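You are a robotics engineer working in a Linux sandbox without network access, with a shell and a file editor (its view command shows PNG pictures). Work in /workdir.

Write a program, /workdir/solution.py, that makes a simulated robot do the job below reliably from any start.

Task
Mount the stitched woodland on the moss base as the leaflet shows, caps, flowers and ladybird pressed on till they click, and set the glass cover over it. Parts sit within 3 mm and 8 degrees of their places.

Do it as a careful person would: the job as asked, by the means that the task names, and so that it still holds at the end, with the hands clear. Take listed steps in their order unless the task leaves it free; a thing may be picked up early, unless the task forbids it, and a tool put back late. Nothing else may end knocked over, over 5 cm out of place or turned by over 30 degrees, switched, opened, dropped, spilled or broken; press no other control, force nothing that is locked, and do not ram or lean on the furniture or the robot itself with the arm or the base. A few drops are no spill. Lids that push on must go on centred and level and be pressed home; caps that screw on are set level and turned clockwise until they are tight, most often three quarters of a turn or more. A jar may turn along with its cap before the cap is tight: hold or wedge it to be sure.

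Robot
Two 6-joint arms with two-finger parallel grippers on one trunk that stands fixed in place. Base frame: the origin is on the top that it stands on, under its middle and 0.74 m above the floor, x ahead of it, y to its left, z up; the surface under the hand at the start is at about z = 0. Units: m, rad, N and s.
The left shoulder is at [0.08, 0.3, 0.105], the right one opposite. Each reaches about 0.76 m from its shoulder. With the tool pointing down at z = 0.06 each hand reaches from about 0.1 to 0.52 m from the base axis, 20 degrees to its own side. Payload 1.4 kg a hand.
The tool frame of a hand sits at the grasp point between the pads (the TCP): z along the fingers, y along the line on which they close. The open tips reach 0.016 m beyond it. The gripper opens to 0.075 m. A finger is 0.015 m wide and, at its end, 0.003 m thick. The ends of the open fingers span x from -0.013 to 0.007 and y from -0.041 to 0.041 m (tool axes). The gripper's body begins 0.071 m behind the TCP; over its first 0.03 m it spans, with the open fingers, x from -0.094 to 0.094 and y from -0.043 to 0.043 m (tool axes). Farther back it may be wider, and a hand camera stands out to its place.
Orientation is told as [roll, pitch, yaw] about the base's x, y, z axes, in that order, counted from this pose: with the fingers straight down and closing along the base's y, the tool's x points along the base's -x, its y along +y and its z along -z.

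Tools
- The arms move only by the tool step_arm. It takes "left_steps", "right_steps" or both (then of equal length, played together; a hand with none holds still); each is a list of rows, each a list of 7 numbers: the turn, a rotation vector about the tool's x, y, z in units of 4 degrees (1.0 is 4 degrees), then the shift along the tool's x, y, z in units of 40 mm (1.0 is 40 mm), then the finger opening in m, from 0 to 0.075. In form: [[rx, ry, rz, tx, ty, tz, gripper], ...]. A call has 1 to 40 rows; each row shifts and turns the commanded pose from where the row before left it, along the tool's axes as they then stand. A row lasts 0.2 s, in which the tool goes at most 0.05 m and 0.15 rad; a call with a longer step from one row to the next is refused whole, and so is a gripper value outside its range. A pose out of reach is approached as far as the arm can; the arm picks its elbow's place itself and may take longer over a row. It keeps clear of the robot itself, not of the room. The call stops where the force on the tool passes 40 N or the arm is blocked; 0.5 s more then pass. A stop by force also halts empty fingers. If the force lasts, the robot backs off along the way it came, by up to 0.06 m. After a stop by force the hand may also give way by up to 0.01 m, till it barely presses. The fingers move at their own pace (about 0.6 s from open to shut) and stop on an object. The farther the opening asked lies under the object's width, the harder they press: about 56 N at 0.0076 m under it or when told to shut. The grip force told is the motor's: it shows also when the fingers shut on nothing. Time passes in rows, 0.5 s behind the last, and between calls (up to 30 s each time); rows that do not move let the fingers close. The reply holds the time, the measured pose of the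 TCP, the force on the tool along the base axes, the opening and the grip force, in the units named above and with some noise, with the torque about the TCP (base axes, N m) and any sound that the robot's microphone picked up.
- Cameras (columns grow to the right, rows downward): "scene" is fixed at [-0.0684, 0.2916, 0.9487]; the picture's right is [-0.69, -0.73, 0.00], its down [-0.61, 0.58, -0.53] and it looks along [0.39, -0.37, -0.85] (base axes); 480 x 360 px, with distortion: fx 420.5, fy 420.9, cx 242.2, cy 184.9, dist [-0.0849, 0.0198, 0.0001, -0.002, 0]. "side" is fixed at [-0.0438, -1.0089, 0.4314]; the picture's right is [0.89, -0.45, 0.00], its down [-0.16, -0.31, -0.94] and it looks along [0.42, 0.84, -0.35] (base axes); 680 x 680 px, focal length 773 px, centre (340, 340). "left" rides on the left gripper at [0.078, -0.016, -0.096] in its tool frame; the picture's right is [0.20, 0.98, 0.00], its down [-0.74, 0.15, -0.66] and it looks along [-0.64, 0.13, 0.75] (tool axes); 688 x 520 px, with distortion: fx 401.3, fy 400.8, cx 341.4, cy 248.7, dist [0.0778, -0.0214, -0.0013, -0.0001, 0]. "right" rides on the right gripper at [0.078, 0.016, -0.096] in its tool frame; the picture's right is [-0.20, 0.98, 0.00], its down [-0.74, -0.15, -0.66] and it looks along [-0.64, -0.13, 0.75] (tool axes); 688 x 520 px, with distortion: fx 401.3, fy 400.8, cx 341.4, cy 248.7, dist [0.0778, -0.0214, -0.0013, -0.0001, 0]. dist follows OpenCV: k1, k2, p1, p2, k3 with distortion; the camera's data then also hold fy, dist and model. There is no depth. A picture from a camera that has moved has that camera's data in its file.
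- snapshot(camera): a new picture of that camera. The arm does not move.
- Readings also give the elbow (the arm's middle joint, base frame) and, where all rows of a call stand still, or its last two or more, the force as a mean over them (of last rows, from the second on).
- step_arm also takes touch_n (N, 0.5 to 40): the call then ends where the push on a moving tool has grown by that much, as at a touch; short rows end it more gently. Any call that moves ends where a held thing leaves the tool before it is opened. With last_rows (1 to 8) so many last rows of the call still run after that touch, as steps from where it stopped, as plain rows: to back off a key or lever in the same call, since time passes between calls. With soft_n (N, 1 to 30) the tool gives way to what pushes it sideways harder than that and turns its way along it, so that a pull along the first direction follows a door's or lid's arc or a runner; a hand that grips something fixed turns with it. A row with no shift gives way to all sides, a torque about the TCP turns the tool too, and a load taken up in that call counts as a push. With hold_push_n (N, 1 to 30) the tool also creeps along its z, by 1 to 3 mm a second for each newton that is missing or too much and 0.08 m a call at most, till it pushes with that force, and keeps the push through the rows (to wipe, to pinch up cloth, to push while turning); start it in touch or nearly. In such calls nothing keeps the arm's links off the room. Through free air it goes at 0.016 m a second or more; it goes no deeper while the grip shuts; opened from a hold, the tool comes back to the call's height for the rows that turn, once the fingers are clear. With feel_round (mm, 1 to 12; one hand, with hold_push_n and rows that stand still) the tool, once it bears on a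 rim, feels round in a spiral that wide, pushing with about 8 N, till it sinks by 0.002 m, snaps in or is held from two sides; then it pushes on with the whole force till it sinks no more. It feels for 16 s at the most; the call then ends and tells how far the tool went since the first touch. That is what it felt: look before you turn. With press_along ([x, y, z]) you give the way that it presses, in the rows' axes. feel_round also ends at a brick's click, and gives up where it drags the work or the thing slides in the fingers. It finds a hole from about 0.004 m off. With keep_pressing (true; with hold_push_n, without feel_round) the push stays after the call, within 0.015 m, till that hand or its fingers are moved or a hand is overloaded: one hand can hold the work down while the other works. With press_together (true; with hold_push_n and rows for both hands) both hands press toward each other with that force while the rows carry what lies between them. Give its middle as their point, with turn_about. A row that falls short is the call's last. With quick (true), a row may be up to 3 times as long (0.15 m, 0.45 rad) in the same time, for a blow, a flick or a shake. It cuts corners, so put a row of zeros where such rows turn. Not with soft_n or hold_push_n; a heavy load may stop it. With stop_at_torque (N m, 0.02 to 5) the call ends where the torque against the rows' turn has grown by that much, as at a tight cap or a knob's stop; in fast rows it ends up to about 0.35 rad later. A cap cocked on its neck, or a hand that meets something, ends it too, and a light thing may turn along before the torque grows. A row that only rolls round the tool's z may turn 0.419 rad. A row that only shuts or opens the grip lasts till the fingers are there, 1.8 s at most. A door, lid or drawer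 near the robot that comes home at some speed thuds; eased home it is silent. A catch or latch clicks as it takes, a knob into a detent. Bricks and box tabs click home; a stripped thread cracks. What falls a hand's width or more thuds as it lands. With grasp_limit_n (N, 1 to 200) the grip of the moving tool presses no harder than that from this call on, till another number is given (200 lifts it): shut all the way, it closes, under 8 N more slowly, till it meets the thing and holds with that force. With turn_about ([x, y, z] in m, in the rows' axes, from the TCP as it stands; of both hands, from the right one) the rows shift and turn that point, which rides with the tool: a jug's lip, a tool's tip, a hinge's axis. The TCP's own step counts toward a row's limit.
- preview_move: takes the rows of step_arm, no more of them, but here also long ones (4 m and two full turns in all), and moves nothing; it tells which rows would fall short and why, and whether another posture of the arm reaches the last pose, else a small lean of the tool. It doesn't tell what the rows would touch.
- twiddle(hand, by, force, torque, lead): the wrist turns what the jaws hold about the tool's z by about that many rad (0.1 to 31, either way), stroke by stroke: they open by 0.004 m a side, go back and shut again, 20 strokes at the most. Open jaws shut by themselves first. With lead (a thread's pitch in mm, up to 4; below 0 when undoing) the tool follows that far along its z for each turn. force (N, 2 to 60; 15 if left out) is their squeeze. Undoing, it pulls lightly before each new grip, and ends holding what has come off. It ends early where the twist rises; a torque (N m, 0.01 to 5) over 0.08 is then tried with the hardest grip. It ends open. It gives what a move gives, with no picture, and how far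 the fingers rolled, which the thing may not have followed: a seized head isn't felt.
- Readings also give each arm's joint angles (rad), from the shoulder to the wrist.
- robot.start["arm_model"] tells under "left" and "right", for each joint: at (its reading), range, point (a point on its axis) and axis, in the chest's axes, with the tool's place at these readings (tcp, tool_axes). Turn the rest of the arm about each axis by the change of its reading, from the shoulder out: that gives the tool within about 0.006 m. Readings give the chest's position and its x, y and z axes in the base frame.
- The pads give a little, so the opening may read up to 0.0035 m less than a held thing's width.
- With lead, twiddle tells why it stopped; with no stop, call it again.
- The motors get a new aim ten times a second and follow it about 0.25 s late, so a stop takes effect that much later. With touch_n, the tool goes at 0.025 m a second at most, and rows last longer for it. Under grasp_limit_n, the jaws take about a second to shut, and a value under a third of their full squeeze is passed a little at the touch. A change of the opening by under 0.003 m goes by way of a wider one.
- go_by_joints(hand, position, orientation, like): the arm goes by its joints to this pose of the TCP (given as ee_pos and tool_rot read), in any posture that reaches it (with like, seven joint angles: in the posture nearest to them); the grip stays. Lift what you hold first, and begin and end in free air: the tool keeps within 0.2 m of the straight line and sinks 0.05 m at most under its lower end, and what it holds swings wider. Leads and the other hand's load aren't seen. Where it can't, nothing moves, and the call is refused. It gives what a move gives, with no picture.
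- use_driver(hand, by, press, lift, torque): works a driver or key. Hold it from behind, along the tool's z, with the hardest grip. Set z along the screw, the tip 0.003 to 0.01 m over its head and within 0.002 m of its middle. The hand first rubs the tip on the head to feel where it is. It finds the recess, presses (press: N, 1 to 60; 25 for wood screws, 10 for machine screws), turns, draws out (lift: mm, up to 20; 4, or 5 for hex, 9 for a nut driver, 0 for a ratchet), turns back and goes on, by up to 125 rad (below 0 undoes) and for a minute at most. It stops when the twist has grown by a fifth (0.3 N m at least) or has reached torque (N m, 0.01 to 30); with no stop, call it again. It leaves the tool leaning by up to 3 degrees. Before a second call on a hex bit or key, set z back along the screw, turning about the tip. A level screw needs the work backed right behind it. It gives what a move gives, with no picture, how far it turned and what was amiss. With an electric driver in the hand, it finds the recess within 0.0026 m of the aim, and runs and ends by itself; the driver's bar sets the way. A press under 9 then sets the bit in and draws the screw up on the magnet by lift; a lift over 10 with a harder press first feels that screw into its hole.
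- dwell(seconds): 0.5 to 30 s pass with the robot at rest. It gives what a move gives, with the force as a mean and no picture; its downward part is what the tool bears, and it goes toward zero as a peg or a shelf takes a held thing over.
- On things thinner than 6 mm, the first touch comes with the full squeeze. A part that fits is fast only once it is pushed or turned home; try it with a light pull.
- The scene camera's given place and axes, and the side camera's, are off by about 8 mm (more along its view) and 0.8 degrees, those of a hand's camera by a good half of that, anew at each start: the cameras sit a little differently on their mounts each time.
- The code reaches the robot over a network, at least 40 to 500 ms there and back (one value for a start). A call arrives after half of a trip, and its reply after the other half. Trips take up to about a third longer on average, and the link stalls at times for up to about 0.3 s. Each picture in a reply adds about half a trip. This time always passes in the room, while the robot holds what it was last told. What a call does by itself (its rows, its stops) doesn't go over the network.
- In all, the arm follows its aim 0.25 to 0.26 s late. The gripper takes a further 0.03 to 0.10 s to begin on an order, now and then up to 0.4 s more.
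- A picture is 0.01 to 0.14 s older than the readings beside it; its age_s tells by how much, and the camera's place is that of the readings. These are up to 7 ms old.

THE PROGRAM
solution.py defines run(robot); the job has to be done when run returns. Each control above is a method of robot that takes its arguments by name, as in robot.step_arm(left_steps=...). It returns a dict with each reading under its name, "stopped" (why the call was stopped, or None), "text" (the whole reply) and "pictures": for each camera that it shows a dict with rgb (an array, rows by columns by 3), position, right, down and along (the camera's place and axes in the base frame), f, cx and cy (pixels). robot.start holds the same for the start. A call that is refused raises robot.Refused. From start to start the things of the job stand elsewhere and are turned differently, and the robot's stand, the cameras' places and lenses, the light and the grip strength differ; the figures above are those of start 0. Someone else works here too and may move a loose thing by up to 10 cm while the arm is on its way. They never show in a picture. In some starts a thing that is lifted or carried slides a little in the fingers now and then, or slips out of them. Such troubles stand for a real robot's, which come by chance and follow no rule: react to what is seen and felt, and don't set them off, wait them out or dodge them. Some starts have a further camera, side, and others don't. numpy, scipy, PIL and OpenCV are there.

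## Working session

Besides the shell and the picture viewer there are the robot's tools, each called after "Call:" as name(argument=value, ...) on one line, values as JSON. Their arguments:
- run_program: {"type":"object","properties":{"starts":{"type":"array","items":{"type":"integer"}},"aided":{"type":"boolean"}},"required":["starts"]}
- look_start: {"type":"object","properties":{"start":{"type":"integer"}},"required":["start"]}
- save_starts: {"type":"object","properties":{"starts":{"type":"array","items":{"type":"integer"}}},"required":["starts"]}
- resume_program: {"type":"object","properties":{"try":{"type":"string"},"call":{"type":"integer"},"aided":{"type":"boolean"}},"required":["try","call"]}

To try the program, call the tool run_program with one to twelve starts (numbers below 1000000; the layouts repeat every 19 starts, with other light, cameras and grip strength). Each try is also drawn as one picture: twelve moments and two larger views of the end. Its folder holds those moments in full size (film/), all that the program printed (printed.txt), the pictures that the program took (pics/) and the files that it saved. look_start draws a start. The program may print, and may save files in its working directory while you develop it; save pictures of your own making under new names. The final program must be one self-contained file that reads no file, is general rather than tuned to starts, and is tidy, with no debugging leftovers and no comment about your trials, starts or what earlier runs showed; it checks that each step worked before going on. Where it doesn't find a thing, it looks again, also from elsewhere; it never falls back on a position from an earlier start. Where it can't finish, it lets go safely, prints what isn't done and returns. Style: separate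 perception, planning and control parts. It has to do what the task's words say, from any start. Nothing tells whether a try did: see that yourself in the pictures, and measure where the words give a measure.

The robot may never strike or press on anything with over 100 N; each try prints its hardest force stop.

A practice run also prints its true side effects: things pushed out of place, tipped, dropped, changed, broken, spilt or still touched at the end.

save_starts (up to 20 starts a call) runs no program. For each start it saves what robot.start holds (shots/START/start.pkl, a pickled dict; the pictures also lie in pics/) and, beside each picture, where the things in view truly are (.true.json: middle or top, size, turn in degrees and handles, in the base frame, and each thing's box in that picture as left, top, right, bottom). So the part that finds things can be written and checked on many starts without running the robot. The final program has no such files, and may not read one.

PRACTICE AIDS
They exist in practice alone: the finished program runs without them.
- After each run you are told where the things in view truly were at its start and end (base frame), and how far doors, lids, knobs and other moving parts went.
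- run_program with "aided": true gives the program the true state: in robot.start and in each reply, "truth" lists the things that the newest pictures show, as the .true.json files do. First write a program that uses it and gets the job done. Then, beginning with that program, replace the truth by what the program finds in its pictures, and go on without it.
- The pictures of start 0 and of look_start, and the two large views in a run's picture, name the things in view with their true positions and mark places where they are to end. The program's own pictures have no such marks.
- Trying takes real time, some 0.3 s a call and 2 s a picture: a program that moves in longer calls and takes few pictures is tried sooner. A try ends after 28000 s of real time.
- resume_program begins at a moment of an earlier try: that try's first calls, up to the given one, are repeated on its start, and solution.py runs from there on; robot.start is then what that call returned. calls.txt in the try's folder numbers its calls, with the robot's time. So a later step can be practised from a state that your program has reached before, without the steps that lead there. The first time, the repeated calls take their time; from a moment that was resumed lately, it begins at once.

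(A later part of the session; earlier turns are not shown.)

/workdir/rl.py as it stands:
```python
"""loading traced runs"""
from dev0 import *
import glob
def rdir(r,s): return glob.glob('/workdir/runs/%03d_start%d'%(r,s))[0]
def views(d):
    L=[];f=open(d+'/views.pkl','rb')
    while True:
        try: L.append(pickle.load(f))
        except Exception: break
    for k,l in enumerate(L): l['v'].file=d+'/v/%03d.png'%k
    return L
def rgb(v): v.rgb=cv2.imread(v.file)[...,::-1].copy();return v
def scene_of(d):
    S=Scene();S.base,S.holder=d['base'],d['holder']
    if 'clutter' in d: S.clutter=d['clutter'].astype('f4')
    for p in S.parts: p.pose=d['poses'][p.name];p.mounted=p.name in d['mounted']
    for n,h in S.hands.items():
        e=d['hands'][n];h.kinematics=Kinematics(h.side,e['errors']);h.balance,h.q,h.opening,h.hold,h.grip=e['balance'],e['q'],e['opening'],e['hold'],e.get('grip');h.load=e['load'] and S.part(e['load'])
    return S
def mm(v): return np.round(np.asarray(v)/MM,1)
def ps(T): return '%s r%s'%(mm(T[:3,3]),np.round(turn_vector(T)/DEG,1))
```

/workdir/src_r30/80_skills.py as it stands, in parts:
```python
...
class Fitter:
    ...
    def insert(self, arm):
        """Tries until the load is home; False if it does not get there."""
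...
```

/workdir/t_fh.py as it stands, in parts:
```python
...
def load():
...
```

View /workdir/v/a.png

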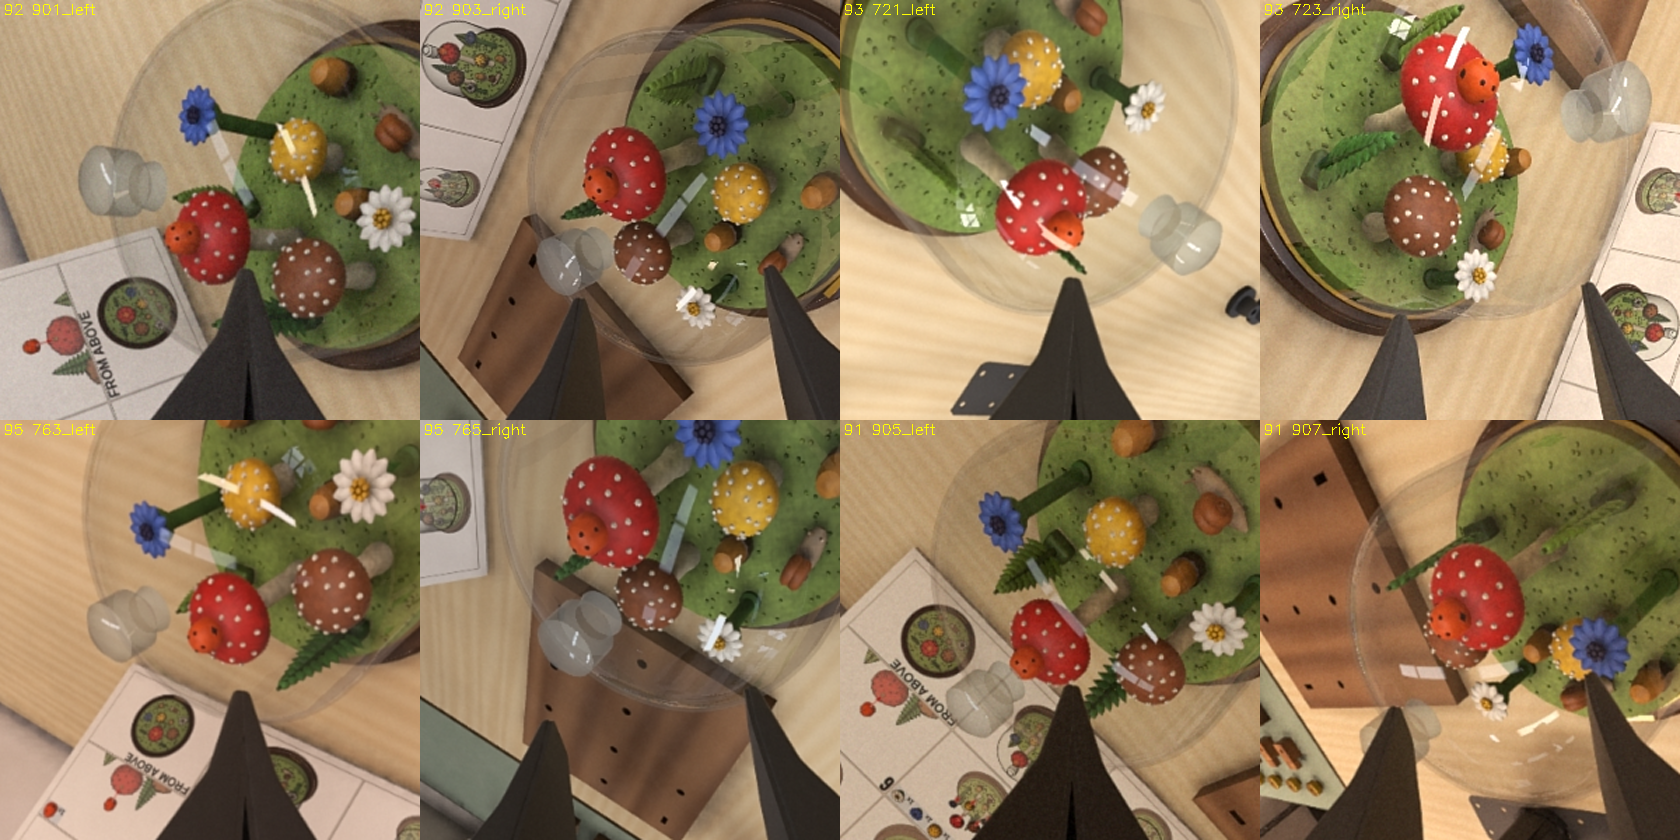

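```bash
cd /workdir && cat src/62_grips.py
```

```text
# =============================================================================================
# Planning: grips, and how a part gets from where it lies to its seat
# =============================================================================================

GRIP_PITCHES = DEG * np.r_[-160, -140, -125, -110:111:10, 125, 140, 160, 180]
HANDOVER_COST, SET_DOWN_COST = 4.0, 3.0
AWKWARD_PICK = 12                    # the cost above which a part is rather pushed clear first
FAR_PICK = 0.55                      # the reach beyond which a lying part is rather drawn in first
PUSH_LIFT, PUSH_STAGES = 0.04 * Z, np.linspace(0, 1, 6)[:, None]

# Open fingers steer a part between them.  Shut ones may lean any way, and so reach farther:
# they nudge it from behind, or drag it along by pressing on its top.
STEER, NUDGE, DRAG = range(3)


@dataclass(eq=False)
class Grip:
    """A way of holding a shape."""
    pose: np.ndarray                 # the tool's pose in the shape's frame
    width: float
    retreat: np.ndarray              # the tool's step back to where the fingers are clear
    cost: float = 0.0                # how poorly it holds
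    mounting_cost: float = 0.0       # how poorly it serves to put the part in its seat
    leeway: float = 0.0              # how much of the planned gaps it may use up


def present_grip(hand):
    """The grip in which a hand has its load, which is never quite the planned one."""
    return replace(hand.grip, pose=inverse(hand.hold), cost=0.0, leeway=3 * MM)


@dataclass(eq=False)
class Reach:
    """How a hand takes or leaves a part in some grip at some place."""
    cost: float = np.inf
    tool: np.ndarray = None
    opening: float = FULL_OPENING
    rise: float = 0.0                # how much higher than the grip says the fingers stay


def grip_places(shape):
    """Where the pads may close on a shape: x, z, turn about z, width (mm, degrees), two costs."""
    top = shape.height / MM
    return {
        "acorn": [(0, 21.5, 0, 19.4, 0, 0), (0, 2, 0, 8, 0.3, np.inf)],
        "stalk": [(0, z, 0, 13.3, 0.01 * abs(z - 45), 0) for z in np.arange(top - 14, 30, -16)]
                 + [(0, 15, 0, 17, 0.5, 1), (0, 2, 0, 8, 0.5, np.inf)],
        "stem": [(0, z, 0, 9.8, 0, 0) for z in {28, top - 25}]
                + [(0, top - 14, 0, 13.2, 0.5, 0), (0, 2, 0, 8, 0.5, np.inf)],
        "fern": [(0, z, 0, 5.6, 0.004 * z, 0.01 * z) for z in (38, 50, top - 18)]
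                + [(0, z, 90, 20, 0, 0) for z in (14.5, 17.5)]
                + [(0, 18, 0, 12, 0, 0), (0, 2, 0, 5, 0.3, np.inf), (0, 2, 90, 14, 0.8, np.inf),
                   (0, 37, 90, 29, 2, np.inf)],
        "snail": [(-2.5, 27, a, 13.4, 0, 0) for a in (0, 180)]
                 + [(0, 1.5, a, 14 if a % 180 else 5, 0.3, np.inf) for a in (0, 90, 180, 270)]
                 + [(-2.2, 28, a, 19, 1.0, 1.0) for a in (90, 270)],
        "cap": [(0, 7, 0, 2 * shape.corners[:, 0].max() / MM, 0, 0)],
        "flower": [(0, 11, 0, 28.6, 0, 0), (0, 2, 0, 22, 1.5, 1.0)],
        "ladybird": [(0, 7, 0, 18, 0, 0)],
        "cover": [(0, 168, 0, 27, 0, 0)],
    }[shape.kind]


def sight_cost(tool, best_slant):
    """How poorly the camera of a tool, posed in a shape's frame, sees the shape's foot."""
    camera = tool @ CAMERA_MOUNT[1]
    slant = np.arctan2(np.cross(tool[:3, 1], -Z) @ camera[:3, 3], camera[2, 3])
    _, down, along = inverse(camera)[:3, 3]
    return min(((slant - best_slant) / (22 * DEG)) ** 2, 10) + 20 * (down < -0.5 * along)


@lru_cache(maxsize=None)
def grips_of(shape):
    """The grips in which the pads close on the intended place and nothing else is in the way."""
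    grips = []
    slant = DEG * (28 if shape.height > 0.04 else 18)
    for (x, z, spin, width, *costs), pitch in itertools.product(grip_places(shape), GRIP_PITCHES):
        depth = MM * (11 if shape.snaps_on or z < 5 else 9 if shape.has_peg else 5)
        pose = (shift(MM * np.array([x, 0, z])) @ turn_z(spin * DEG) @ turn_y(pitch) @ TOOL_DOWN
                @ shift(-Z * depth))
        across, side, along = apply(inverse(pose), shape.skin).T
        between = (along < 0.0175) & (across < 0.0088) & (across > along - 0.0225)
        body = hand_balls(0, width * MM + 2 * MM)
        if np.all(abs(side[between]) < (width / 2 + 1) * MM) \
                and shape.gaps(placed(pose, body[body[:, 2] < -0.03])).min() > 0:
            extent = along[abs(across) < 0.013].min() - MM
            grips.append(Grip(pose, width * MM, shift(-Z * min(0.026 - extent, 0.06)), costs[0],
                              costs[1] + (shape.kind != "cover") * sight_cost(pose, slant)))
    return grips


def mishap_costs(part, tools):
    """How closely the tool poses repeat those at which the part gave trouble."""
    return sum(2 * np.exp(-(norm(tools[:, :3, 3] - tool[:3, 3], axis=1) / 0.1) ** 2
                          - (norm(tools[:, :3, :3] - tool[:3, :3], axis=(1, 2)) / 0.5) ** 2)
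               for pair in part.mishaps for tool in pair)


def grip_variants(shape, grips, is_loose):
    """For each grip, the tool poses in the shape's frame that lead to it; and how askew these are.

    A loose part turns to suit the fingers as they close.
    """
    spins = shape.spins(is_loose)
    leans = DEG * np.array([0, -10, 10, -20, 20] if is_loose and shape.has_peg else [0])
    tools = (spins[:, None] @ np.array([grip.pose for grip in grips])[:, None, None]
             @ about(PADS, turn_x(leans)))
    askew = 4 * abs(spins[:, 1, :1]) * (not shape.is_round) + 7 * abs(leans)
    return tools.reshape(len(grips), -1, 4, 4), askew.ravel()


def cramp_costs(space, postures, width, ground_slack, leeway):
    """How cramped the hand, opened round that width, is on each row of postures."""
    balls = replace(space.hand, load=None, opening=width + 7 * MM).balls(postures)
    doubt = 0.04 * (norm(balls[..., :3] - balls[..., :1, :3], axis=-1) - width).clip(0)
    heights = balls[..., 2] - balls[..., 3]
    lowest = heights < heights.min(-1, keepdims=True) + 0.01
    gaps = (space.gaps(balls, ground_slack * lowest) - doubt).min((1, 2)) + leeway
    folded = np.maximum(1 - space.hand.own_gap(postures, balls).min(1) / 0.02, 0)
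    costs = 4 * MM / np.maximum(gaps, MM) + 4 * folded ** 2
    free = (gaps > MM) & (folded < 1.7) & (self_gap(space.hand.side, postures).min(1) > 4 * MM)
    return np.where(free, costs, np.inf), gaps


def is_marginal(space, postures):
    """For each row of postures, whether a hold that is a little askew puts one out of reach."""
    sways = about(PADS, turn_y([-3 * DEG, 3 * DEG]))
    tools = space.hand.kinematics.tool(postures)[:, :, None] @ sways
    return np.isnan(space.postures(tools)).any((1, 2, 3))


def plan_reaches(scene, hand, part, pose, grips, ignore=()):
    """For each grip, the best way of taking or leaving the part at the pose."""
    shape, space = part.shape, Space.at_best(scene, hand, [part, *ignore])
    foot = scene.ground_distance(apply(pose, shape.corners)).min()
    tools, askew = grip_variants(shape, grips, pose is part.pose and abs(foot) < 8 * MM)
    foot = foot if abs(foot) < 8 * MM else 0

    reaches = []
    for grip, some in zip(grips, pose @ tools):
        # Finger tips that would meet the ground take the part higher up.
        most_rise = (5.2 if shape.has_peg else 3.5) * MM + grip.leeway
        heights = scene.ground_distance(apply(some, finger_corners(grip.width + 8 * MM)))
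        rises = np.maximum(foot - heights.min(1), 0)
        some = shift(Z * rises[:, None]) @ some
        scooping = (rises > 0) * some[:, 2, 1] ** 4
        costs = (grip.cost + askew + 0.8 * angle_between(some[:, :3, 2], -Z) ** 2 + 8 * scooping
                 + 2 * (rises / most_rise) ** 2 + mishap_costs(part, some))
        order = np.argsort(costs)
        order = order[(rises[order] < most_rise) & (some[order, 2, 2] < 0.1)]
        best = Reach()
        for batch in np.split(order, range(24, len(order), 24)):
            if not len(batch) or costs[batch[0]] > best.cost:
                break
            stages = [some[batch] @ shift(share * grip.retreat[:3, 3]) for share in (0, 0.5, 1)]
            postures = space.postures(np.stack(stages + [shift(shape.lift) @ some[batch]], 1))
            room = joint_room(postures).min(1)
            batch, postures, room = batch[room > 0], postures[room > 0], room[room > 0]
            cramps, gaps = cramp_costs(space, postures, grip.width, 4 * MM - foot, grip.leeway)
            if pose is not part.pose and not grip.leeway:
                cramps += 6 * is_marginal(space, postures)
            haul = 3 * hand.bears_weight * norm((postures[:, 0] - hand.q) * JOINT_LEVERS, axis=1)
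            for k, total, gap in zip(batch, costs[batch] + cramps + haul + 0.08 / room, gaps):
                if total < best.cost:
                    best = Reach(total, some[k], grip.width + 6 * MM + min(gap, 0.012), rises[k])
        reaches.append(best)
    return reaches


def costs_of(reaches):
    return np.array([reach.cost for reach in reaches])


@lru_cache(maxsize=None)
def pairing_costs(shape, side, grip):
    """For one hand's grip, how awkward each grip and spin of the other hand is at the same time."""
    grips, spins = grips_of(shape), shape.spins()
    first = placed(grip.pose, hand_balls(side, grip.width + 6 * MM))
    costs = np.full((len(grips), len(spins)), np.inf)
    for k, second in enumerate(grips):
        tools = spins @ second.pose
        apart = tools[:, :3, 2] @ grip.pose[:3, 2] < 0.2
        if shape.is_round:
            apart[1::2] = False
        if apart.any():
            balls = np.vstack([hand_balls(-side, second.width)[:2 * len(FINGER_BALLS)],
                               hand_balls(-side, second.width + 0.016)])
            doubt = 0.2 * np.maximum(-balls[:, 2] - 0.01, 0) - grip.leeway
            gap = np.maximum((ball_gaps(placed(tools[apart], balls), first) - doubt).min(1), 1e-6)
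            costs[k, apart] = np.where(gap > 3 * MM, second.cost + 0.01 / gap, np.inf)
    return costs


def plan_meeting(scene, giver, offset, rng):
    """A posture of the giver in mid-air at which the other tool can be at the offset from it."""
    taker = replace(scene.other(giver), opening=FULL_OPENING)
    count = 6000
    tools = (shift(rng.uniform([0.2, -0.15, 0.14], [0.5, 0.15, 0.38], (count, 3)))
             @ turn_z(rng.uniform(-np.pi, np.pi, count))
             @ turn_y(np.arccos(rng.uniform(-1, 1, count)))
             @ turn_z(rng.uniform(-np.pi, np.pi, count)))[:, None]
    spaces = Space.at_best(scene, giver), Space.at_best(scene, taker)
    stages = shift([0 * Z, -0.045 * Z])
    giving, taking = spaces[0].postures(tools @ stages), spaces[1].postures(tools @ offset @ stages)
    room = np.minimum(joint_room(giving), joint_room(taking)).min(1)
    for k in np.argsort(-room)[:60]:
        if room[k] > 0.1 and spaces[0].clearance(giving[k]).min() > TRAVEL_GAP \
                and spaces[1].clearance(taking[k]).min() > TRAVEL_GAP:
            return giving[k, 0]
    return None


def rate_spots(scene, part, spots, hands):
    """For resting poses on the table, how unhandy they are for the hands, and their free room."""
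    places, balls = apply(spots, part.shape.middle), placed(spots, part.shape.balls)
    room = np.min([Space.at_best(scene, hands[0], [part]).gaps(balls, 1.0),
                   scene.table_room(balls[..., :3].reshape(-1, 3)).reshape(len(spots), -1)
                   - balls[..., 3], stand_distance(balls[..., :3]) / 2 - balls[..., 3]], (0, 2))
    costs = np.max([abs(norm((places - swivel_point(hand.side))[:, :2], axis=1) - 0.3)
                    for hand in hands], 0)
    return costs - 5 * np.minimum(room, 0.035), room


def free_spots(scene, part, rest, hands, rng, shun=None):
    """Resting poses on the table, clear of other things and handy for the hands, best first."""
    count = 800
    spots = (shift(rng.uniform([0.12, -0.7, 0], [0.55, 0.7, 0], (count, 3)))
             @ turn_z(rng.uniform(-np.pi, np.pi, count)) @ rest)
    costs, room = rate_spots(scene, part, spots, hands)
    if shun is not None:
        costs -= 3 * np.minimum(norm(apply(spots, part.shape.middle) - shun, axis=1),
                                0.12 + part.shape.height)
    order = np.argsort(costs)
    return spots[order[room[order] > 0.012]]


@dataclass
class Push:
    """How the tips of the fingers slide a part over the table."""
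    hand: Hand
    opening: float
    way: np.ndarray                  # the tool's poses
    hover: float                     # how far over the height at which they touch they are led
    spot: np.ndarray                 # where the part should come to lie
    cost: float                      # how cramped the hand is on the way


def pushing_attitudes(outward, manner, rng):
    """Random attitudes, stage by stage, of a tool that moves a part along x.

    outward are the headings away from its arm.  A hand rears up as it drags.
    """
    count = len(outward)
    if manner == STEER:
        swings, leans = np.pi * rng.integers(2, size=count), rng.uniform(-0.8, 0.8, count)
        twists = turn_x(rng.uniform(-0.1, 0.1, count))
    else:
        swings, leans = rng.normal(outward, 0.5), rng.uniform(-1.25, 0.5, count)
        twists = turn_z(rng.uniform(-2, 2, count))
    leans = leans * (1 - PUSH_STAGES * rng.uniform(0, manner == DRAG, count))
    return turn_z(swings) @ turn_y(leans) @ twists @ TOOL_DOWN


def pushing_ways(hand, part, steps, manner, rng):
    """Rows of tool poses that move a part by the steps, and the openings of the fingers."""
    frames = shift(part.middle * [1, 1, 0]) @ turn_z(np.arctan2(steps[:, 1], steps[:, 0]))
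    skin = apply(inverse(frames) @ part.pose, part.shape.skin[::7])
    ahead, aside, up = np.moveaxis(skin, -1, 0)
    x, y, _ = -apply(inverse(frames), swivel_point(hand.side)).T
    attitudes = pushing_attitudes(np.arctan2(y, x), manner, rng)
    openings = np.clip(np.ptp(aside, axis=1) / 2 * (manner == STEER), 8 * MM, 0.03)
    if manner == DRAG:
        tips = skin[:, up[0] > up.max() - MM].mean(1) - 0.016 * X
    else:
        rears = np.min(ahead * (abs(aside) < openings[:, None] / 2), 1, keepdims=True)
        tips = X * rears + 3 * MM * Z
    ways = shift(steps * PUSH_STAGES[:, None]) @ frames @ shift(tips) @ attitudes @ shift(-TIPS)
    run_ups = unit(steps) * rng.uniform(0.01, 0.04, (len(steps), 1)) * (manner != DRAG)
    return (np.stack([shift(PUSH_LIFT - run_ups) @ ways[0], shift(-run_ups) @ ways[0], *ways], 1),
            openings * (manner == STEER))


def helpful_steps(scene, hand, part, longest, least_gain, rng):
    """Free steps over the table that leave the part handier for the hand, best first."""
    count = 500
    directions = turn_z(rng.uniform(-np.pi, np.pi, count))[:, :3, 0]
    steps = directions * rng.uniform(0.02, longest, (count, 1))
    costs, room = np.stack([rate_spots(scene, part, shift(steps * share) @ part.pose, [hand])
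                            for share in np.linspace(0, 1, 8)], 1)
    helpful = (costs[-1] < costs[0] - least_gain) & (room.min(0) >= np.minimum(room[0], 5 * MM))
    return steps[helpful][np.argsort(costs[-1, helpful])]


def plan_pushes(scene, hand, part, manner, rng):
    """Pushes that bring the part to a handier place, best first."""
    drags = manner == DRAG
    steps = helpful_steps(scene, hand, part, *((0.2, 0.02) if drags else (0.1, -0.02)), rng)
    if not len(steps):
        return
    steps = np.repeat(steps, 6000 // len(steps), 0)
    ways, openings = pushing_ways(hand, part, steps, manner, rng)
    before, during = Space.at_best(scene, hand, [part] * drags), Space.at_best(scene, hand, [part])
    postures = before.postures(ways)
    for k in np.flatnonzero(joint_room(postures).min(1) > 0):
        cost = sum(cramp_costs(space, some[None], openings[k] - 7 * MM, 6 * MM, 0)[0][0]
                   for space, some in ((before, postures[k, :2]), (during, postures[k, 2:])))
        if cost < np.inf:
            yield Push(hand, openings[k], ways[k, 1:], -0.017 if drags else MM,
                       shift(steps[k]) @ part.pose, cost)


def plan_release(scene, hand, rng):
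    """Where a hand that cannot bring its load to rest leaves it with the shortest way to fall."""
    count, shape, space = 2000, hand.load.shape, Space.at_best(scene, hand)
    opening = hand.opening + 0.012
    tools = (shift(rng.uniform([0.15, -0.6, 0], [0.5, 0.6, 0], (count, 3)))
             @ turn_z(rng.uniform(-np.pi, np.pi, count)) @ turn_y(rng.uniform(0, 1.2, count))
             @ turn_z(rng.uniform(-np.pi, np.pi, count)) @ TOOL_DOWN)
    corners = np.vstack([apply(hand.hold, shape.corners), finger_corners(opening)])
    tools = shift(-Z * apply(tools, corners)[..., 2:].min(1)) @ tools
    middles = apply(tools @ hand.hold, shape.middle)
    postures = space.postures(np.stack([tools, tools @ hand.grip.retreat,
                                        shift(shape.lift) @ tools], 1))
    for k in np.argsort(middles[:, 2] - np.minimum(scene.table_room(middles), shape.height)):
        if not np.isnan(postures[k]).any():
            balls = hand.balls(postures[k])
            if min(space.gaps(balls, 0.03).min(), *hand.own_gap(postures[k], balls)) > TRAVEL_GAP:
                return Reach(0.0, tools[k], opening)
    raise NoWay(f"no place to put the {hand.load.name} down")


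@dataclass
class Route:
    """The first stage of a part's way: who takes it how, and what is done with it then."""
    cost: float = np.inf
    hand: Hand = None
    grip: Grip = None
    pick: Reach = None
    spot: np.ndarray = None          # where it is set down, if so
    takers: list = None              # the grips in which the other hand may take it over, if so


class RoutePlanner:
    """Finds the cheapest way to bring a part from where it is, held or not, to its seat."""

    def __init__(self, scene, part, rng, ignore=()):
        self.scene, self.part, self.rng, self.ignore = scene, part, rng, ignore
        self.grips, self.best = grips_of(part.shape), Route()
        self.mounting = lru_cache(self.mounting)

    def costs(self, hand, pose, grips):
        return costs_of(plan_reaches(self.scene, hand, self.part, pose, grips, self.ignore))

    def mounting(self, hand, grip=None):
        grips = [grip] if grip else self.grips
        return (self.costs(hand, self.scene.seat(self.part), grips)
                + [grip.mounting_cost for grip in grips])

    def offer(self, route, cost, **details):
        if route.cost + cost < self.best.cost:
            self.best = replace(route, cost=route.cost + cost, **details)

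    def beginnings(self):
        """The ways in which a hand has, or can get, hold of the part, cheapest first."""
        part, routes = self.part, []
        for hand in self.scene.hands.values():
            if hand.load is part:
                return [Route(0.0, hand, present_grip(hand))]
        for hand in self.scene.hands.values():
            picks = plan_reaches(self.scene, hand, part, part.pose, self.grips, self.ignore)
            routes += [Route(pick.cost + self.rng.uniform(0, 0.5 * part.failures), hand, grip, pick)
                       for grip, pick in zip(self.grips, picks) if pick.cost < np.inf]
        return sorted(routes, key=lambda route: route.cost)

    def plan(self):
        routes = self.beginnings()
        for route in routes:
            self.offer(route, self.mounting(route.hand)[self.grips.index(route.grip)] if route.pick
                       else self.mounting(route.hand, route.grip)[0])
        distinct = {(route.hand, route.grip.width, apply(route.grip.pose, PADS)[2].round(3),
                     round(route.grip.pose[2, 0])): route for route in routes[::-1]}
        for route in sorted(distinct.values(), key=lambda route: route.cost)[:8]:
            self.try_set_down(route)
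            self.try_handover(route)
        return self.best

    def try_set_down(self, route):
        """Offers to stand the part on the table, to be taken anew by either hand."""
        shape = self.part.shape
        detour = SET_DOWN_COST + 60 * shape.height * shape.has_peg
        if shape.has_peg and shape.height > 0.05:
            return
        for hand in self.scene.hands.values():
            if route.cost + detour < self.best.cost - 1 > self.mounting(hand).min() + detour:
                for spot in free_spots(self.scene, self.part, np.eye(4), [route.hand, hand],
                                       self.rng)[:3 if shape.is_round else 8]:
                    down = self.costs(route.hand, spot, [route.grip])[0]
                    if down < np.inf:
                        onward = self.costs(hand, spot, self.grips) + self.mounting(hand)
                        self.offer(route, detour + down / 2 + onward.min(), spot=spot)

    def try_handover(self, route):
        """Offers to pass the part to the other hand, which mounts it or passes it back."""
        shape, hand, other = self.part.shape, route.hand, self.scene.other(route.hand)
        if shape.kind == "cover" or route.cost + HANDOVER_COST + 1 > self.best.cost:
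            return
        taking = pairing_costs(shape, hand.side, route.grip)
        onward = self.mounting(other).copy()
        if (taking.min(1) + onward).min() > HANDOVER_COST + 2:
            for k in np.flatnonzero(taking.min(1) < np.inf):
                back = pairing_costs(shape, other.side, self.grips[k]).min(1) + self.mounting(hand)
                onward[k] = min(onward[k], HANDOVER_COST + back.min())
        totals = HANDOVER_COST + taking + onward[:, None]
        order = [np.unravel_index(k, totals.shape) for k in np.argsort(totals, None)[:12]]
        self.offer(route, totals.min(), takers=[
            replace(self.grips[k], pose=shape.spins()[spin] @ self.grips[k].pose)
            for k, spin in order if totals[k, spin] < np.inf])

    def plan_aside(self, shun):
        """The cheapest way to put the part, resting as it does, down well away from a point."""
        part = self.part
        rest = min(part.shape.rests, key=lambda rest: abs(rest[2, 2] - part.pose[2, 2])
                   + 0.1 * abs(rest[2, 1] - part.pose[2, 1]))
        for route in self.beginnings()[:4]:
            for spot in free_spots(self.scene, part, rest, [route.hand], self.rng, shun)[:4]:
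                self.offer(route, self.costs(route.hand, spot, [route.grip])[0], spot=spot)
        return self.best

    def plan_push(self, manners, worst=np.inf):
        """The push after which the part is easiest to pick up, at the worst cost at most."""
        for manner in manners:
            pushes = [push for hand in self.scene.hands.values() for push in itertools.islice(
                plan_pushes(self.scene, hand, self.part, manner, self.rng), 120)]
            pushes = pushes[::1 + len(pushes) // 16]
            costs = [min(self.costs(push.hand, push.spot, self.grips).min(), 30) + 2 * push.cost
                     for push in pushes]
            if pushes and min(costs) <= worst:
                return pushes[np.argmin(costs)]
        return None

    def plan_easing(self, route):
        """A push that is worth making before the part is picked up by the route; or None."""
        part, pick = self.part, route.pick
        is_far = norm((pick.tool[:3, 3] - swivel_point(route.hand.side))[:2]) > FAR_PICK
        if is_far and part.pose[2, 2] < 0.5 and part.failures % 2 == 0:
            return self.plan_push([DRAG], pick.cost + 3)
        return self.plan_push([STEER, NUDGE], pick.cost) if pick.cost > AWKWARD_PICK else None
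```

```bash
cd /workdir && cat tmp/part_test.py | cut -c1-220 | head -150; cat tl.sh; cat mv.py; cat cc.py
```

```text
import sys;sys.path.insert(0,'/workdir')
from devrun import *
WHAT={15:['cover'],1:['short fern'],16:['tall fern','short fern'],0:['tall fern'],2:['tall fern','short fern']}
def f(robot):
    job=Job(robot);job.watcher.survey();job.is_due=lambda p: not p.mounted;job.groundwork=lambda p: []
    for n in WHAT[startno()%19]: job.work_on(job.scene.part(n));print(n,job.scene.part(n).mounted)
def run(robot): wrap_run(robot,f,cached=True,cap=14)
#!/bin/bash
# tl.sh run start from to [exclude]
awk -v a=$3 -v b=$4 '$1>=a && $1<=b' runs/$(printf %03d $1)_start$2/trace.txt | grep -vE " base \[| X (mount|pick|recover|set_down|try_seat)|settle|> (recover|try_seat|let_go|lower|close_on)|${5:-zzz}" | cut -c1-5,19-${W:-150} | sed 's/  */ /g;s/\[ /[/g'
"""mv.py run s:k s:k ... : full small pictures from several starts; env SEG, N, C"""
from rl import *
from ov import PAL
E=os.environ.get;r=int(sys.argv[1]);T=[];N=int(E('N',300));Ls={}
for a in sys.argv[2:]:
    s,k=map(int,a.split(':'));d=rdir(r,s);L=Ls.setdefault(s,None) or views(d);Ls[s]=L;v=rgb(L[k]['v']);v.balance=pickle.load(open(d+'/cache.pkl','rb'))['hands'][v.hand]['balance'];ims=[]
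    for im in [v.rgb]+([PAL[v.labels].repeat(2,0).repeat(2,1)] if E('SEG') else []):
        if E('H'): h=int(E('H'));im=im[max(175-h,0):max(175-h,0)+2*h,344-h:344+h]
        ims.append(cv2.resize(np.ascontiguousarray(im[...,::-1]),(N,N*im.shape[0]//im.shape[1]),interpolation=cv2.INTER_AREA))
    cv2.putText(ims[0],a+' '+v.hand[0],(3,14),0,.5,(0,255,255));T.append(np.vstack(ims))
C=int(E('C',5));T+=[T[0]*0]*(-len(T)%C if len(T)>C else 0)
cv2.imwrite('/workdir/v/a.png',np.vstack([np.hstack(T[i:i+C]) for i in range(0,len(T),C)]))
"""cc.py run start from to: raw calls"""
from rl import *
r,s,a,b=map(int,sys.argv[1:5])
for n,k,A,R in pickle.load(open(rdir(r,s)+'/end.pkl','rb'))['calls']:
    if a<=n<=b:
        h=A.get('hand') or list(A)[0].split('_')[0];rows=A.get(h+'_steps',[[0]*7]);print(n,h[0],len(rows),'g%.0f'%(rows[-1][6]/MM),mm(R[h+'_ee_pos']),'F',R[h+'_contact_force'],'w%.1f'%(R[h+'_width']/MM),R.get('heard') or '',(R['stopped'] or '')[:0])
```

```bash
cd /workdir && cat runs/030_start91/printed.txt | head -30; cat runs/031_start91/printed.txt | head -30; cat > tmp/bl4.py <<'E'
import sys;sys.path.insert(0,'/workdir')
from rl import *
for s in (72,91):
    C=pickle.load(open(rdir(31,s)+'/end.pkl','rb'))['calls']
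    for i,(n,k,A,R) in enumerate(C):
        if R.get('stopped'):
            for n,k,A,R in C[i-1:i+2]:
                print(s,n,k,{a:(len(b) if isinstance(b,list) else b) for a,b in A.items()});print(R['text'][:900] if R.get('stopped') else R.get('right_ee_pos'))
                if R.get('stopped'): print(np.round(np.array(A['right_steps'])*np.r_[4,4,4,40,40,40,1],2))
            break
E
python3 tmp/bl4.py
```

```text
Setback: stopped in row 7 (right hand): the arm was blocked; the commanded pose is now the measured one.
Setback: stopped in row 14 (right hand): the arm was blocked; the commanded pose is now the measured one.
Setback: stopped in row 4 (right hand): the arm was blocked; the commanded pose is now the measured one.
Setback: stopped in row 7 (right hand): the arm was blocked; the commanded pose is now the measured one.
Setback: stopped in row 13 (right hand): the arm was blocked; the commanded pose is now the measured one.
Setback: stopped in row 6 (right hand): the arm was blocked; the commanded pose is now the measured one.
The woodland is mounted and covered.
Setback: stopped in row 6 (right hand): the arm was blocked; the commanded pose is now the measured one.
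Setback: stopped in row 7 (right hand): the arm was blocked; the commanded pose is now the measured one.
Setback: out of the right hand's reach.
Setback: out of the right hand's reach.
Setback: out of the right hand's reach.
cover False
cpu 58 views 45 rss 244
72 16 step_arm {'left_steps': 28}
[0.2851, 0.1587, 0.3615]
72 19 step_arm {'right_steps': 6}
clock: 58.6
left_ee_pos: [0.3309, 0.3587, 0.2101]
left_tool_rot: [0.403, 0.859, 2.927]
left_contact_force: [-1.3, 0.2, 0.3]
left_moment: [-0.02, 0.05, 0.01]
left_width: 0.0
left_grasp_force: 38.9
left_joint angles: [-0.819, -0.246, 0.0, 2.098, 1.258, 0.646, 1.939]
left_elbow: [0.0299, 0.2671, 0.361]
right_ee_pos: [0.2825, 0.1514, 0.3385]
right_tool_rot: [0.073, -1.107, 1.223]
right_contact_force: [-0.2, -1.6, -3.6]
right_moment: [0.1, -0.03, 0.02]
right_width: 0.0274
right_grasp_force: 49.8
right_joint angles: [1.044, 0.286, 0.0, 0.991, 0.77, 1.337, -0.082]
right_elbow: [0.1079, -0.2178, 0.358]
right joints allow a turn about the tool's z of: [2.094, -1.92]
chest position: [-0.0001, 0.0, 0.1051]
chest axes: [[1.0, 0.0, 0.0], [0.0, 1.0, 0.0], [0.0, 0.0, 1.0]]
stops so far: 1
stopped in row 6 (right hand): the arm was blocked; the commanded pose is now the measured one
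[[ 0.12  0.26 -0.88  0.4   1.   -9.9   0.  ]
 [ 0.32 -0.51 -0.7  -0.7   1.3  -2.3   0.  ]
 [ 0.23 -0.28 -0.36  0.3   1.1  -1.4   0.  ]
 [-0.25 -0.04  0.77  2.7  -0.9   0.4   0.  ]
 [-0.    0.01  0.01  2.6  -0.    0.9   0.  ]
 [-0.   -0.   -0.    0.   -0.    0.    0.  ]]
72 20 step_arm {'right_steps': 4}
[0.2819, 0.1496, 0.3282]
91 98 step_arm {'left_steps': 27}
[0.2854, 0.1595, 0.3595]
91 101 step_arm {'right_steps': 6}
clock: 295.4
left_ee_pos: [0.2905, 0.343, 0.1995]
left_tool_rot: [0.319, 0.939, 2.754]
left_contact_force: [0.4, 0.6, -0.4]
left_moment: [0.01, 0.0, -0.02]
left_width: 0.0
left_grasp_force: 38.5
left_joint angles: [-0.944, -0.271, 0.0, 2.199, 1.428, 0.613, 1.536]
left_elbow: [0.03, 0.2591, 0.3589]
right_ee_pos: [0.2823, 0.1531, 0.3361]
right_tool_rot: [0.068, -1.082, 1.229]
right_contact_force: [-0.3, -1.2, -4.0]
right_moment: [0.11, -0.05, 0.06]
right_width: 0.0272
right_grasp_force: 50.1
right_joint angles: [1.049, 0.318, 0.0, 0.942, 0.813, 1.344, -0.086]
right_elbow: [0.1111, -0.211, 0.3561]
right joints allow a turn about the tool's z of: [2.094, -1.92]
chest position: [0.0001, -0.0, 0.1051]
chest axes: [[1.0, 0.0, 0.0], [0.0, 1.0, 0.0], [0.0, 0.0, 1.0]]
stops so far: 1
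stopped in row 6 (right hand): the arm was blocked; the commanded pose is now the measured one
[[-0.09  0.69 -0.79  0.8   1.8  -9.3   0.  ]
 [ 0.46 -0.5  -0.91 -1.3   1.1  -1.3   0.  ]
 [ 0.36 -0.27 -0.58 -0.3   1.   -0.4   0.  ]
 [-0.26 -0.05  0.77  2.1  -1.1   0.1   0.  ]
 [ 0.   -0.01 -0.    1.9   0.    0.7   0.  ]
 [ 0.    0.   -0.    0.    0.    0.    0.  ]]
91 102 step_arm {'right_steps': 4}
[0.2816, 0.1522, 0.3291]
```

```bash
cd /workdir && W=170 ./tl.sh 31 91 0 400 "look" | tail -70; cat src/20_arm_model.py
```

```text
 39 travel right [-1.5 -0.12 1.44 1.45 -0. -0. ] miss [0.4 -1.8 -0. ]
 41 travel right [-1.35 0.03 1.28 1.45 0.7 1.65] miss [-2.6 2.5 -1.6]
 43 travel right [-0.6 0.03 1.28 1.45 0.7 1.65] miss [-3.6 -1.5 -3.7]
 45 travel right [0.15 0.03 1.28 1.45 0.7 1.65] miss [0.1 -2.3 0.3]
 47 travel right [0.9 0.03 1.28 1.45 0.7 1.65] miss [7.2 6.5 3.4]
 49 travel right [-0. -0.12 1.44 1.45 -0. -0. ] miss [-5.4 0.4 0.5]
 51 travel right [0.75 -0.12 1.44 1.45 -0. -0. ] miss [0.8 -3.3 -3.2]
 53 travel right [1.3 -0.08 1.45 1.42 -0.85 -1.7 ] miss [2.2 3.8 -2.1]
 55 travel right [0.55 -0.08 1.45 1.42 -0.85 -1.7 ] miss [-3.6 -0.5 -1.8]
 57 travel right [-0.2 -0.08 1.45 1.42 -0.85 -1.7 ] miss [0.6 2.8 -1. ]
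 59 travel right [-0.95 -0.08 1.45 1.42 -0.85 -1.7 ] miss [7.1 -5.6 0.4]
 60 > calibrate 
 63 travel left [0.8 -0.3 1.35 1.3 0. 0. ] miss [-1. 0.7 -0.3]
 65 travel right [1.44 0.11 1.37 1.25 -0.58 -1.37] miss [1.6 2.2 8.1]
 67 travel right [1.03 0.38 0.92 1.44 -0.02 -1.72] miss [0.1 0.7 1.9]
 69 travel right [1.28 0.03 1.41 1.06 -0.08 1.79] miss [1.1 0.4 -1.1]
 71 travel right [1.01 0.29 1.14 1.2 0.22 1.66] miss [-1.6 0.1 1.3]
 73 travel right [1.09 0.45 0.83 1.43 0.08 1.47] miss [1.3 -0.5 0.8]
 75 travel right [1.05 0.24 1.02 1.46 0. -1.04] miss [-0.2 1.8 -0.4]
 78 travel right [-0.8 -0.3 1.35 1.3 -0. -0. ] miss [-0.2 -0.1 0.5]
 78 > seek ['inner acorn', 'outer acorn', 'snail']
 79 travel left [0.51 0.21 2.07 1.48 0.78 1.93] miss [-1. 1. 0.4]
 81 travel right [1.15 -0.93 2.5 1.01 0.1 1.34] miss [-3.2 -0.8 -0.5]
 83 travel left [0.63 0.52 1.52 0.46 -0.45 1.87] miss [2. -1.7 2. ]
 85 travel left [-1.14 -0.61 2.25 1.42 0.23 -0.63] miss [0.9 -0.2 -0. ]
 87 travel left [-1.19 -0.49 2.14 1.23 -0.31 -0.45] miss [1.1 2.1 -0.1]
 88 = [('inner acorn', '[124.9 126.6 -1. ] r[0.1 0. 3.9]'), ('outer acorn', '[172.9 451.4 -0.2] r[-0.1 -0. -16.7]'), ('snail', '[112.4 539.4 -0.5]
 88 missing []
 88 plan cover cost 2.2 right 27/165/-60 pick 
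 88 > pick ('right', 'cover', '[385.6 -214.5 2.7] r[-0.4 -0.9 2.3]')
 89 travel right [0.62 -0.59 2.22 0.91 -0.29 -1.6 ] miss [-1.3 0.5 1.7]
 90 confirm cover 0.82 [-0.7 -3.4 -0.7] r[-0.2 0.5 2.2]
 92 travel right [-0.12 -0.44 2.15 0.53 0.8 -0.58] miss [-0.4 -2.6 3.5]
 93 glide miss [-0.4 0.3 -0.2] F[0. -1.4 1.8] w45.1 
 93 reach_round d [0. 0. 0.] 0.82
 94 = F[-1.6 -2.1 4.8] w27.5
 95 glide miss [0.6 -0.7 -3.7] F[-3.5 0.9 -9.3] w27.2 
 95 plan cover cost 2.8 right 27/165/-60 
 95 > set_cover 
 96 travel left [0.8 -0.3 1.35 1.3 0. 0. ] miss [-1. 1.2 0.3]
 97 travel right [1.04 0.33 0.87 0.8 0.25 -0.08] miss [1.1 0.2 -4. ]
 98 travel left [0.94 -0.27 2.2 1.42 -0.96 -1.54] miss [0.1 -0.4 0.6]
 100 glance_at_base 
 100 measure_cover 0.81 hold [2.3 0.7 0.9] r[-0.6 -0.2 1. ] off [0.1 -2.6 139.2] T [-0. -1. 139.5] tilt 2
 101 !! step_arm stopped in row 6 (right hand): the arm was blocked; the commanded pose is now the measured one right joints allow a turn about the tool's 
 101 X set_cover Trouble stopped in row 6 (right hand): the arm was blocked; the commanded pose is now the measured one
 101 PRINT Setback: stopped in row 6 (right hand): the arm was blocked; the commanded pose is now the measured one.
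 103 glide miss [3.3 5.6 7.7] F[-3.2 -4.2 -10.4] w27.2 off [11.7 -4.8 152.1]
 103 plan cover cost 2.8 right 27/167/-60 
 103 > set_cover 
 105 travel left [0.8 -0.3 1.35 1.3 0. 0. ] miss [0.1 0.4 1.9]
 107 travel right [1.22 0.4 0.74 0.9 -0.37 0.27] miss [1.7 -0.6 -7.4]
 108 travel left [0.76 0.08 1.97 1.41 -0.81 -1.47] miss [0.4 1.8 1. ]
 110 glance_at_base 
 110 measure_cover 0.49 hold [2.2 -1.2 4.4] r[-0.7 0.9 1.1] off [5.9 0.9 135.2] T [5. -0.1 134.5] tilt 2
 111 !! step_arm stopped in row 7 (right hand): the arm was blocked; the commanded pose is now the measured one right joints allow a turn about the tool's 
 111 X set_cover Trouble stopped in row 7 (right hand): the arm was blocked; the commanded pose is now the measured one
 111 PRINT Setback: stopped in row 7 (right hand): the arm was blocked; the commanded pose is now the measured one.
 112 PRINT Setback: out of the right hand's reach.
 113 PRINT Setback: out of the right hand's reach.
 114 PRINT Setback: out of the right hand's reach.
 115 PRINT Setback: out of the right hand's reach.
 115 > put_away right
 115 > set_down right
 117 travel right [0.49 -0.15 1.37 1.27 -0.95 0.96] miss [-0.3 1.4 -4.1]
 118 glide miss [0.1 -0.7 3.2] F[-0.1 1.4 1.5] w27.2 
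 119 relax 
 121 glide miss [-0.3 0.1 -1.1] F[-1.2 -2.8 -3.1] w45.4 
 122 travel right [0.19 -0.03 1.59 1.38 -0. 1.1 ] miss [0.6 0.2 -0. ]
 123 confirm cover 0.90 [-3.2 2.9 0.6] r[0. 0.1 1.3]
# =============================================================================================
# Models: the arms
# =============================================================================================

SIDES = {"left": 1, "right": -1}
UPPER_ARM, FOREARM, WRIST_LINK = 0.264, np.array([0.245, 0.0, 0.060]), 0.074
SHOULDER_OFFSET = 0.02
WRIST_TO_TOOL = turn_y(np.pi / 2) @ shift([0.044, 0.0, 0.1664])
TOOL_DOWN = turn_y(np.pi)
FULL_OPENING = 0.075
PADS = 0.010 * Z                     # where the fingers hold a part, in the tool's frame
TIPS = 0.016 * Z

# Joints, alike for both arms: swivel, shoulder, elbow, wrist pitch, wrist yaw, roll.
JOINT_LOW = np.array([-2.58, -1.535, 0.035, -1.535, -1.535, -2.059])
JOINT_HIGH = np.array([2.58, 2.059, 3.054, 1.535, 1.535, 2.059])

PARKED, ASIDE = np.array([[0.8, -0.3, 1.35, 1.3, 0, 0], [1.5, 0, 1.2, 1.3, 0, 0]])   # left arm

CAMERA_MOUNT = {1: shift([0.0783, -0.01625, -0.09625]) @ turn([-0.5993, -0.4881, 1.3047]),
                -1: shift([0.0783, 0.01625, -0.09625]) @ turn([-0.5150, -0.6328, 1.6903])}


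def swivel_point(side):
    return np.array([0.06, 0.3 * side, 0.105])


def mirrored(side, q):
    """A posture of the left arm, as the arm of the given side takes it."""
    return q * [side, 1, 1, 1, side, side]


def link_frames(side, q):
    """Frames of upper arm, forearm, wrist link and tool for joint angles q (may be a batch)."""
    q = np.moveaxis(np.asarray(q, float), -1, 0)
    upper = shift(swivel_point(side)) @ turn_z(q[0]) @ shift(X * SHOULDER_OFFSET) @ turn_y(q[1])
    fore = upper @ shift(Z * UPPER_ARM) @ turn_y(q[2] - np.pi / 2)
    wrist = fore @ shift(FOREARM) @ turn_y(q[3])
    tool = wrist @ shift(X * WRIST_LINK) @ turn_z(q[4]) @ turn_x(q[5]) @ WRIST_TO_TOOL
    return upper, fore, wrist, tool


def forward(side, q):
    return link_frames(side, q)[3]


def backward(side, tool):
    """Elbow-up joint angles for tool pose(s); NaN where the arm is too short."""
    flange = tool @ inverse(WRIST_TO_TOOL)
    w = flange[..., :3, 3] - swivel_point(side)
    swivel = np.arctan2(w[..., 1], w[..., 0])
    local = turn_z(-swivel) @ flange
    yaw = np.arcsin(np.clip(local[..., 1, 0], -1, 1))
    pitch = np.arctan2(-local[..., 2, 0], local[..., 0, 0])
    rest = turn_z(-yaw) @ turn_y(-pitch) @ local
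    roll = np.arctan2(rest[..., 2, 1], rest[..., 1, 1])
    out = np.hypot(w[..., 0], w[..., 1]) - SHOULDER_OFFSET - WRIST_LINK * np.cos(pitch)
    up = w[..., 2] + WRIST_LINK * np.sin(pitch)
    fore = norm(FOREARM)
    cosine = (out ** 2 + up ** 2 - UPPER_ARM ** 2 - fore ** 2) / (2 * UPPER_ARM * fore)
    bend = np.arccos(np.where(abs(cosine) < 1, cosine, np.nan))
    shoulder = np.arctan2(out, up) - np.arctan2(fore * np.sin(bend),
                                                UPPER_ARM + fore * np.cos(bend))
    elbow = bend + np.arctan2(FOREARM[2], FOREARM[0])
    return np.stack([swivel, shoulder, elbow, pitch - shoulder - elbow + np.pi / 2, yaw, roll], -1)


def gravity_torques(q):
    """Torque of the arm's own weight about each joint, in N m."""
    upper, fore, wrist, tool = link_frames(1, q)
    centre = apply(wrist, X * WRIST_LINK)
    weights = [(13.7, apply(upper, Z * UPPER_ARM / 2)), (9.8, apply(fore, FOREARM / 2)),
               (4.6, apply(wrist, [0.0555, 0, 0.05])), (10.8, apply(tool, [-0.0376, 0, -0.1187]))]
    hinges = [(frame[..., :3, 3], frame[..., :3, 1]) for frame in (upper, fore, wrist)]
    hinges.append((centre, wrist[..., :3, 2]))
    torques = np.zeros(np.shape(q))
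    for j, (point, axis) in enumerate(hinges):
        moment = sum(weight * (place - point) for weight, place in weights[j:])
        torques[..., j + 1] = axis[..., 1] * moment[..., 0] - axis[..., 0] * moment[..., 1]
    return torques


class Kinematics:
    """Where a hand and its camera truly are, given the motors' angles.

    The errors are joint offsets, sag under gravity, a shift and lean of the whole arm, and the
    camera's seat on its mount.  They are given in units of their expected spread.
    """

    USUAL = MM * np.r_[[0] * 6,  1.1, 2, 6, 13,  0, 0, -4,  0, -17.5,  0, 0, -1,  0, 0, 0]
    SPREAD = MM * np.r_[15, 10, 40, 35, 30, 45,  0.6, 4, 5, 5,  3, 3, 2,  3, 4,  4, 3, 4,  4, 4, 4]

    def __init__(self, side, errors=None):
        self.side = side
        self.errors = np.zeros(len(self.SPREAD)) if errors is None else errors
        e = self.USUAL + self.errors * self.SPREAD
        self.offsets = e[:6]
        self.sag = np.r_[0, e[6:10], 0]
        self.stand = shift(e[10:13]) @ about(swivel_point(side), turn([e[13], e[14], 0]))
        self.mount = shift(e[15:18]) @ CAMERA_MOUNT[side] @ turn(e[18:21])

    def frames(self, q, torques=None):
        torques = gravity_torques(q) if torques is None else torques
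        angles = q + self.offsets + self.sag * torques
        return [self.stand @ frame for frame in link_frames(self.side, angles)]

    def tool(self, q, torques=None):
        return self.frames(q, torques)[3]

    def motors(self, tool):
        """Motor angles that bring the tool to the pose(s); NaN where it is out of reach."""
        angles = backward(self.side, inverse(self.stand) @ tool) - self.offsets
        q = angles - self.sag * gravity_torques(angles)
        return angles - self.sag * gravity_torques(q)

    def jacobian(self, q, point):
        """How a point given in the tool's frame moves with each joint."""
        places = apply(self.tool(q + np.eye(7, 6) * 1e-5), point)
        return (places[:6] - places[6]).T / 1e-5


def joint_room(q):
    """How far the joints are from their ends and from singular postures; negative if beyond."""
    wrist = apply(link_frames(1, q)[2], X * WRIST_LINK) - swivel_point(1)
    outward = wrist[..., 0] * np.cos(q[..., 0]) + wrist[..., 1] * np.sin(q[..., 0])
    room = np.minimum(q - JOINT_LOW, JOINT_HIGH - q).min(-1)
    return np.nan_to_num(np.minimum(room, np.minimum(q[..., 2] - 0.5, 4 * outward - 0.2)), nan=-1.0)


# The robot's bulk, as balls (x, y, z, radius).  A finger's y counts from its gripping face.
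FINGER_BALLS = MM * np.array([
    [5, 1.6, 14.5, 1.7], [-2, 1.6, 14.5, 1.7], [4, 2.5, 7, 2.7], [-2, 2.5, 7, 2.7],
    [-8, 2.5, 7, 2.7], [3, 3.5, -2, 3.7], [-6, 3.5, -2, 3.7], [-15, 3.5, -2, 3.7],
    [2, 4.5, -13, 5], [-11, 4.5, -13, 5], [-24, 4.5, -13, 5], [0, 7, -26, 7.5], [-16, 7, -26, 7.5],
    [-33, 7, -26, 7.5], [-3, 11, -42, 11], [-24, 11, -42, 11], [-46, 11, -42, 11],
    [-4, 15, -60, 15], [-32, 15, -60, 15], [-60, 15, -54, 15], [-86, 15, -60, 15]])
PALM_BALLS = MM * np.array(
    [[x, y, -78, 18] for x in (-8, -44, -82) for y in (-33, -11, 11, 33)]
    + [[-44, 0, z, 35] for z in (-105, -135, -166, -195)]
    + [[x, 0, -119, 13] for x in (0, 20, 40, 60)])
LINK_BALLS = (np.array([[0, 0, z, 0.05] for z in np.linspace(0.12, UPPER_ARM, 4)]),
              np.array([[x, 0, FOREARM[2], 0.046] for x in np.linspace(0.03, FOREARM[0], 6)]),
              np.array([[0.03, 0, 0.035, 0.04], [0.065, 0, 0.075, 0.048], [0.07, 0, 0.1, 0.04]]))


def finger_corners(opening):
    return np.array([[x, side * (opening / 2 + y), TIPS[2]]
                     for x in (-3.5 * MM, 6.5 * MM) for y in (0, 3 * MM) for side in (1, -1)])


def hand_balls(side, opening):
    finger = FINGER_BALLS + [0, opening / 2, 0, 0]
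    camera = [0.086, -0.016 * side, -0.107, 0.024]
    return np.vstack([finger, finger * [1, -1, 1, 1], PALM_BALLS, camera])


def placed(pose, balls):
    """Balls moved by a pose or by a batch of poses."""
    centres = apply(pose, balls[:, :3])
    return np.concatenate([centres, np.broadcast_to(balls[:, 3:], centres.shape[:-1] + (1,))], -1)


def ball_gaps(balls, others):
    """For each of the balls, its gap to the nearest of the others."""
    squares = (np.sum(balls[..., :3] ** 2, -1)[..., None] + np.sum(others[:, :3] ** 2, -1)
               - 2 * balls[..., :3] @ others[:, :3].T)
    return (np.sqrt(np.maximum(squares, 0)) - others[:, 3]).min(-1) - balls[..., 3]


def prism_distance(outside, above):
    """Distance to an upright solid, from how far points are outside its outline and over it."""
    return np.where((outside > 0) & (above > 0), np.hypot(outside, above),
                    np.maximum(outside, above))


def stand_distance(points):
    """How far points are from the zone round its own stand that the robot keeps out of."""
    x, y, z = np.moveaxis(points, -1, 0)
    feet = prism_distance(np.hypot(x - 0.06, abs(y) - 0.3) - 0.05, z - 0.10)
    mast = (np.hypot(x + 0.32 * np.maximum(z - 0.06, 0), y)
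            - np.interp(z, [0.079, 0.08, 0.3, 0.65], [0.045, 0.035, 0.035, 0.15]))
    plates = prism_distance(prism_distance(abs(x - 0.06) - 0.042, abs(abs(y) - 0.3) - 0.106),
                            z - 0.026)
    return np.minimum(feet, np.minimum(plates, mast) - 0.01)


def self_gap(side, q):
    """The gap between a hand and its own upper arm."""
    upper, _, _, tool = link_frames(side, q)
    balls = hand_balls(side, FULL_OPENING / 2)
    x, y, z = np.moveaxis(apply(inverse(upper) @ tool, balls[:, :3]), -1, 0)
    distance = np.sqrt(x ** 2 + y ** 2 + (z - np.clip(z, 0, UPPER_ARM)) ** 2)
    return (distance - 0.05 - balls[:, 3]).min(-1)
```

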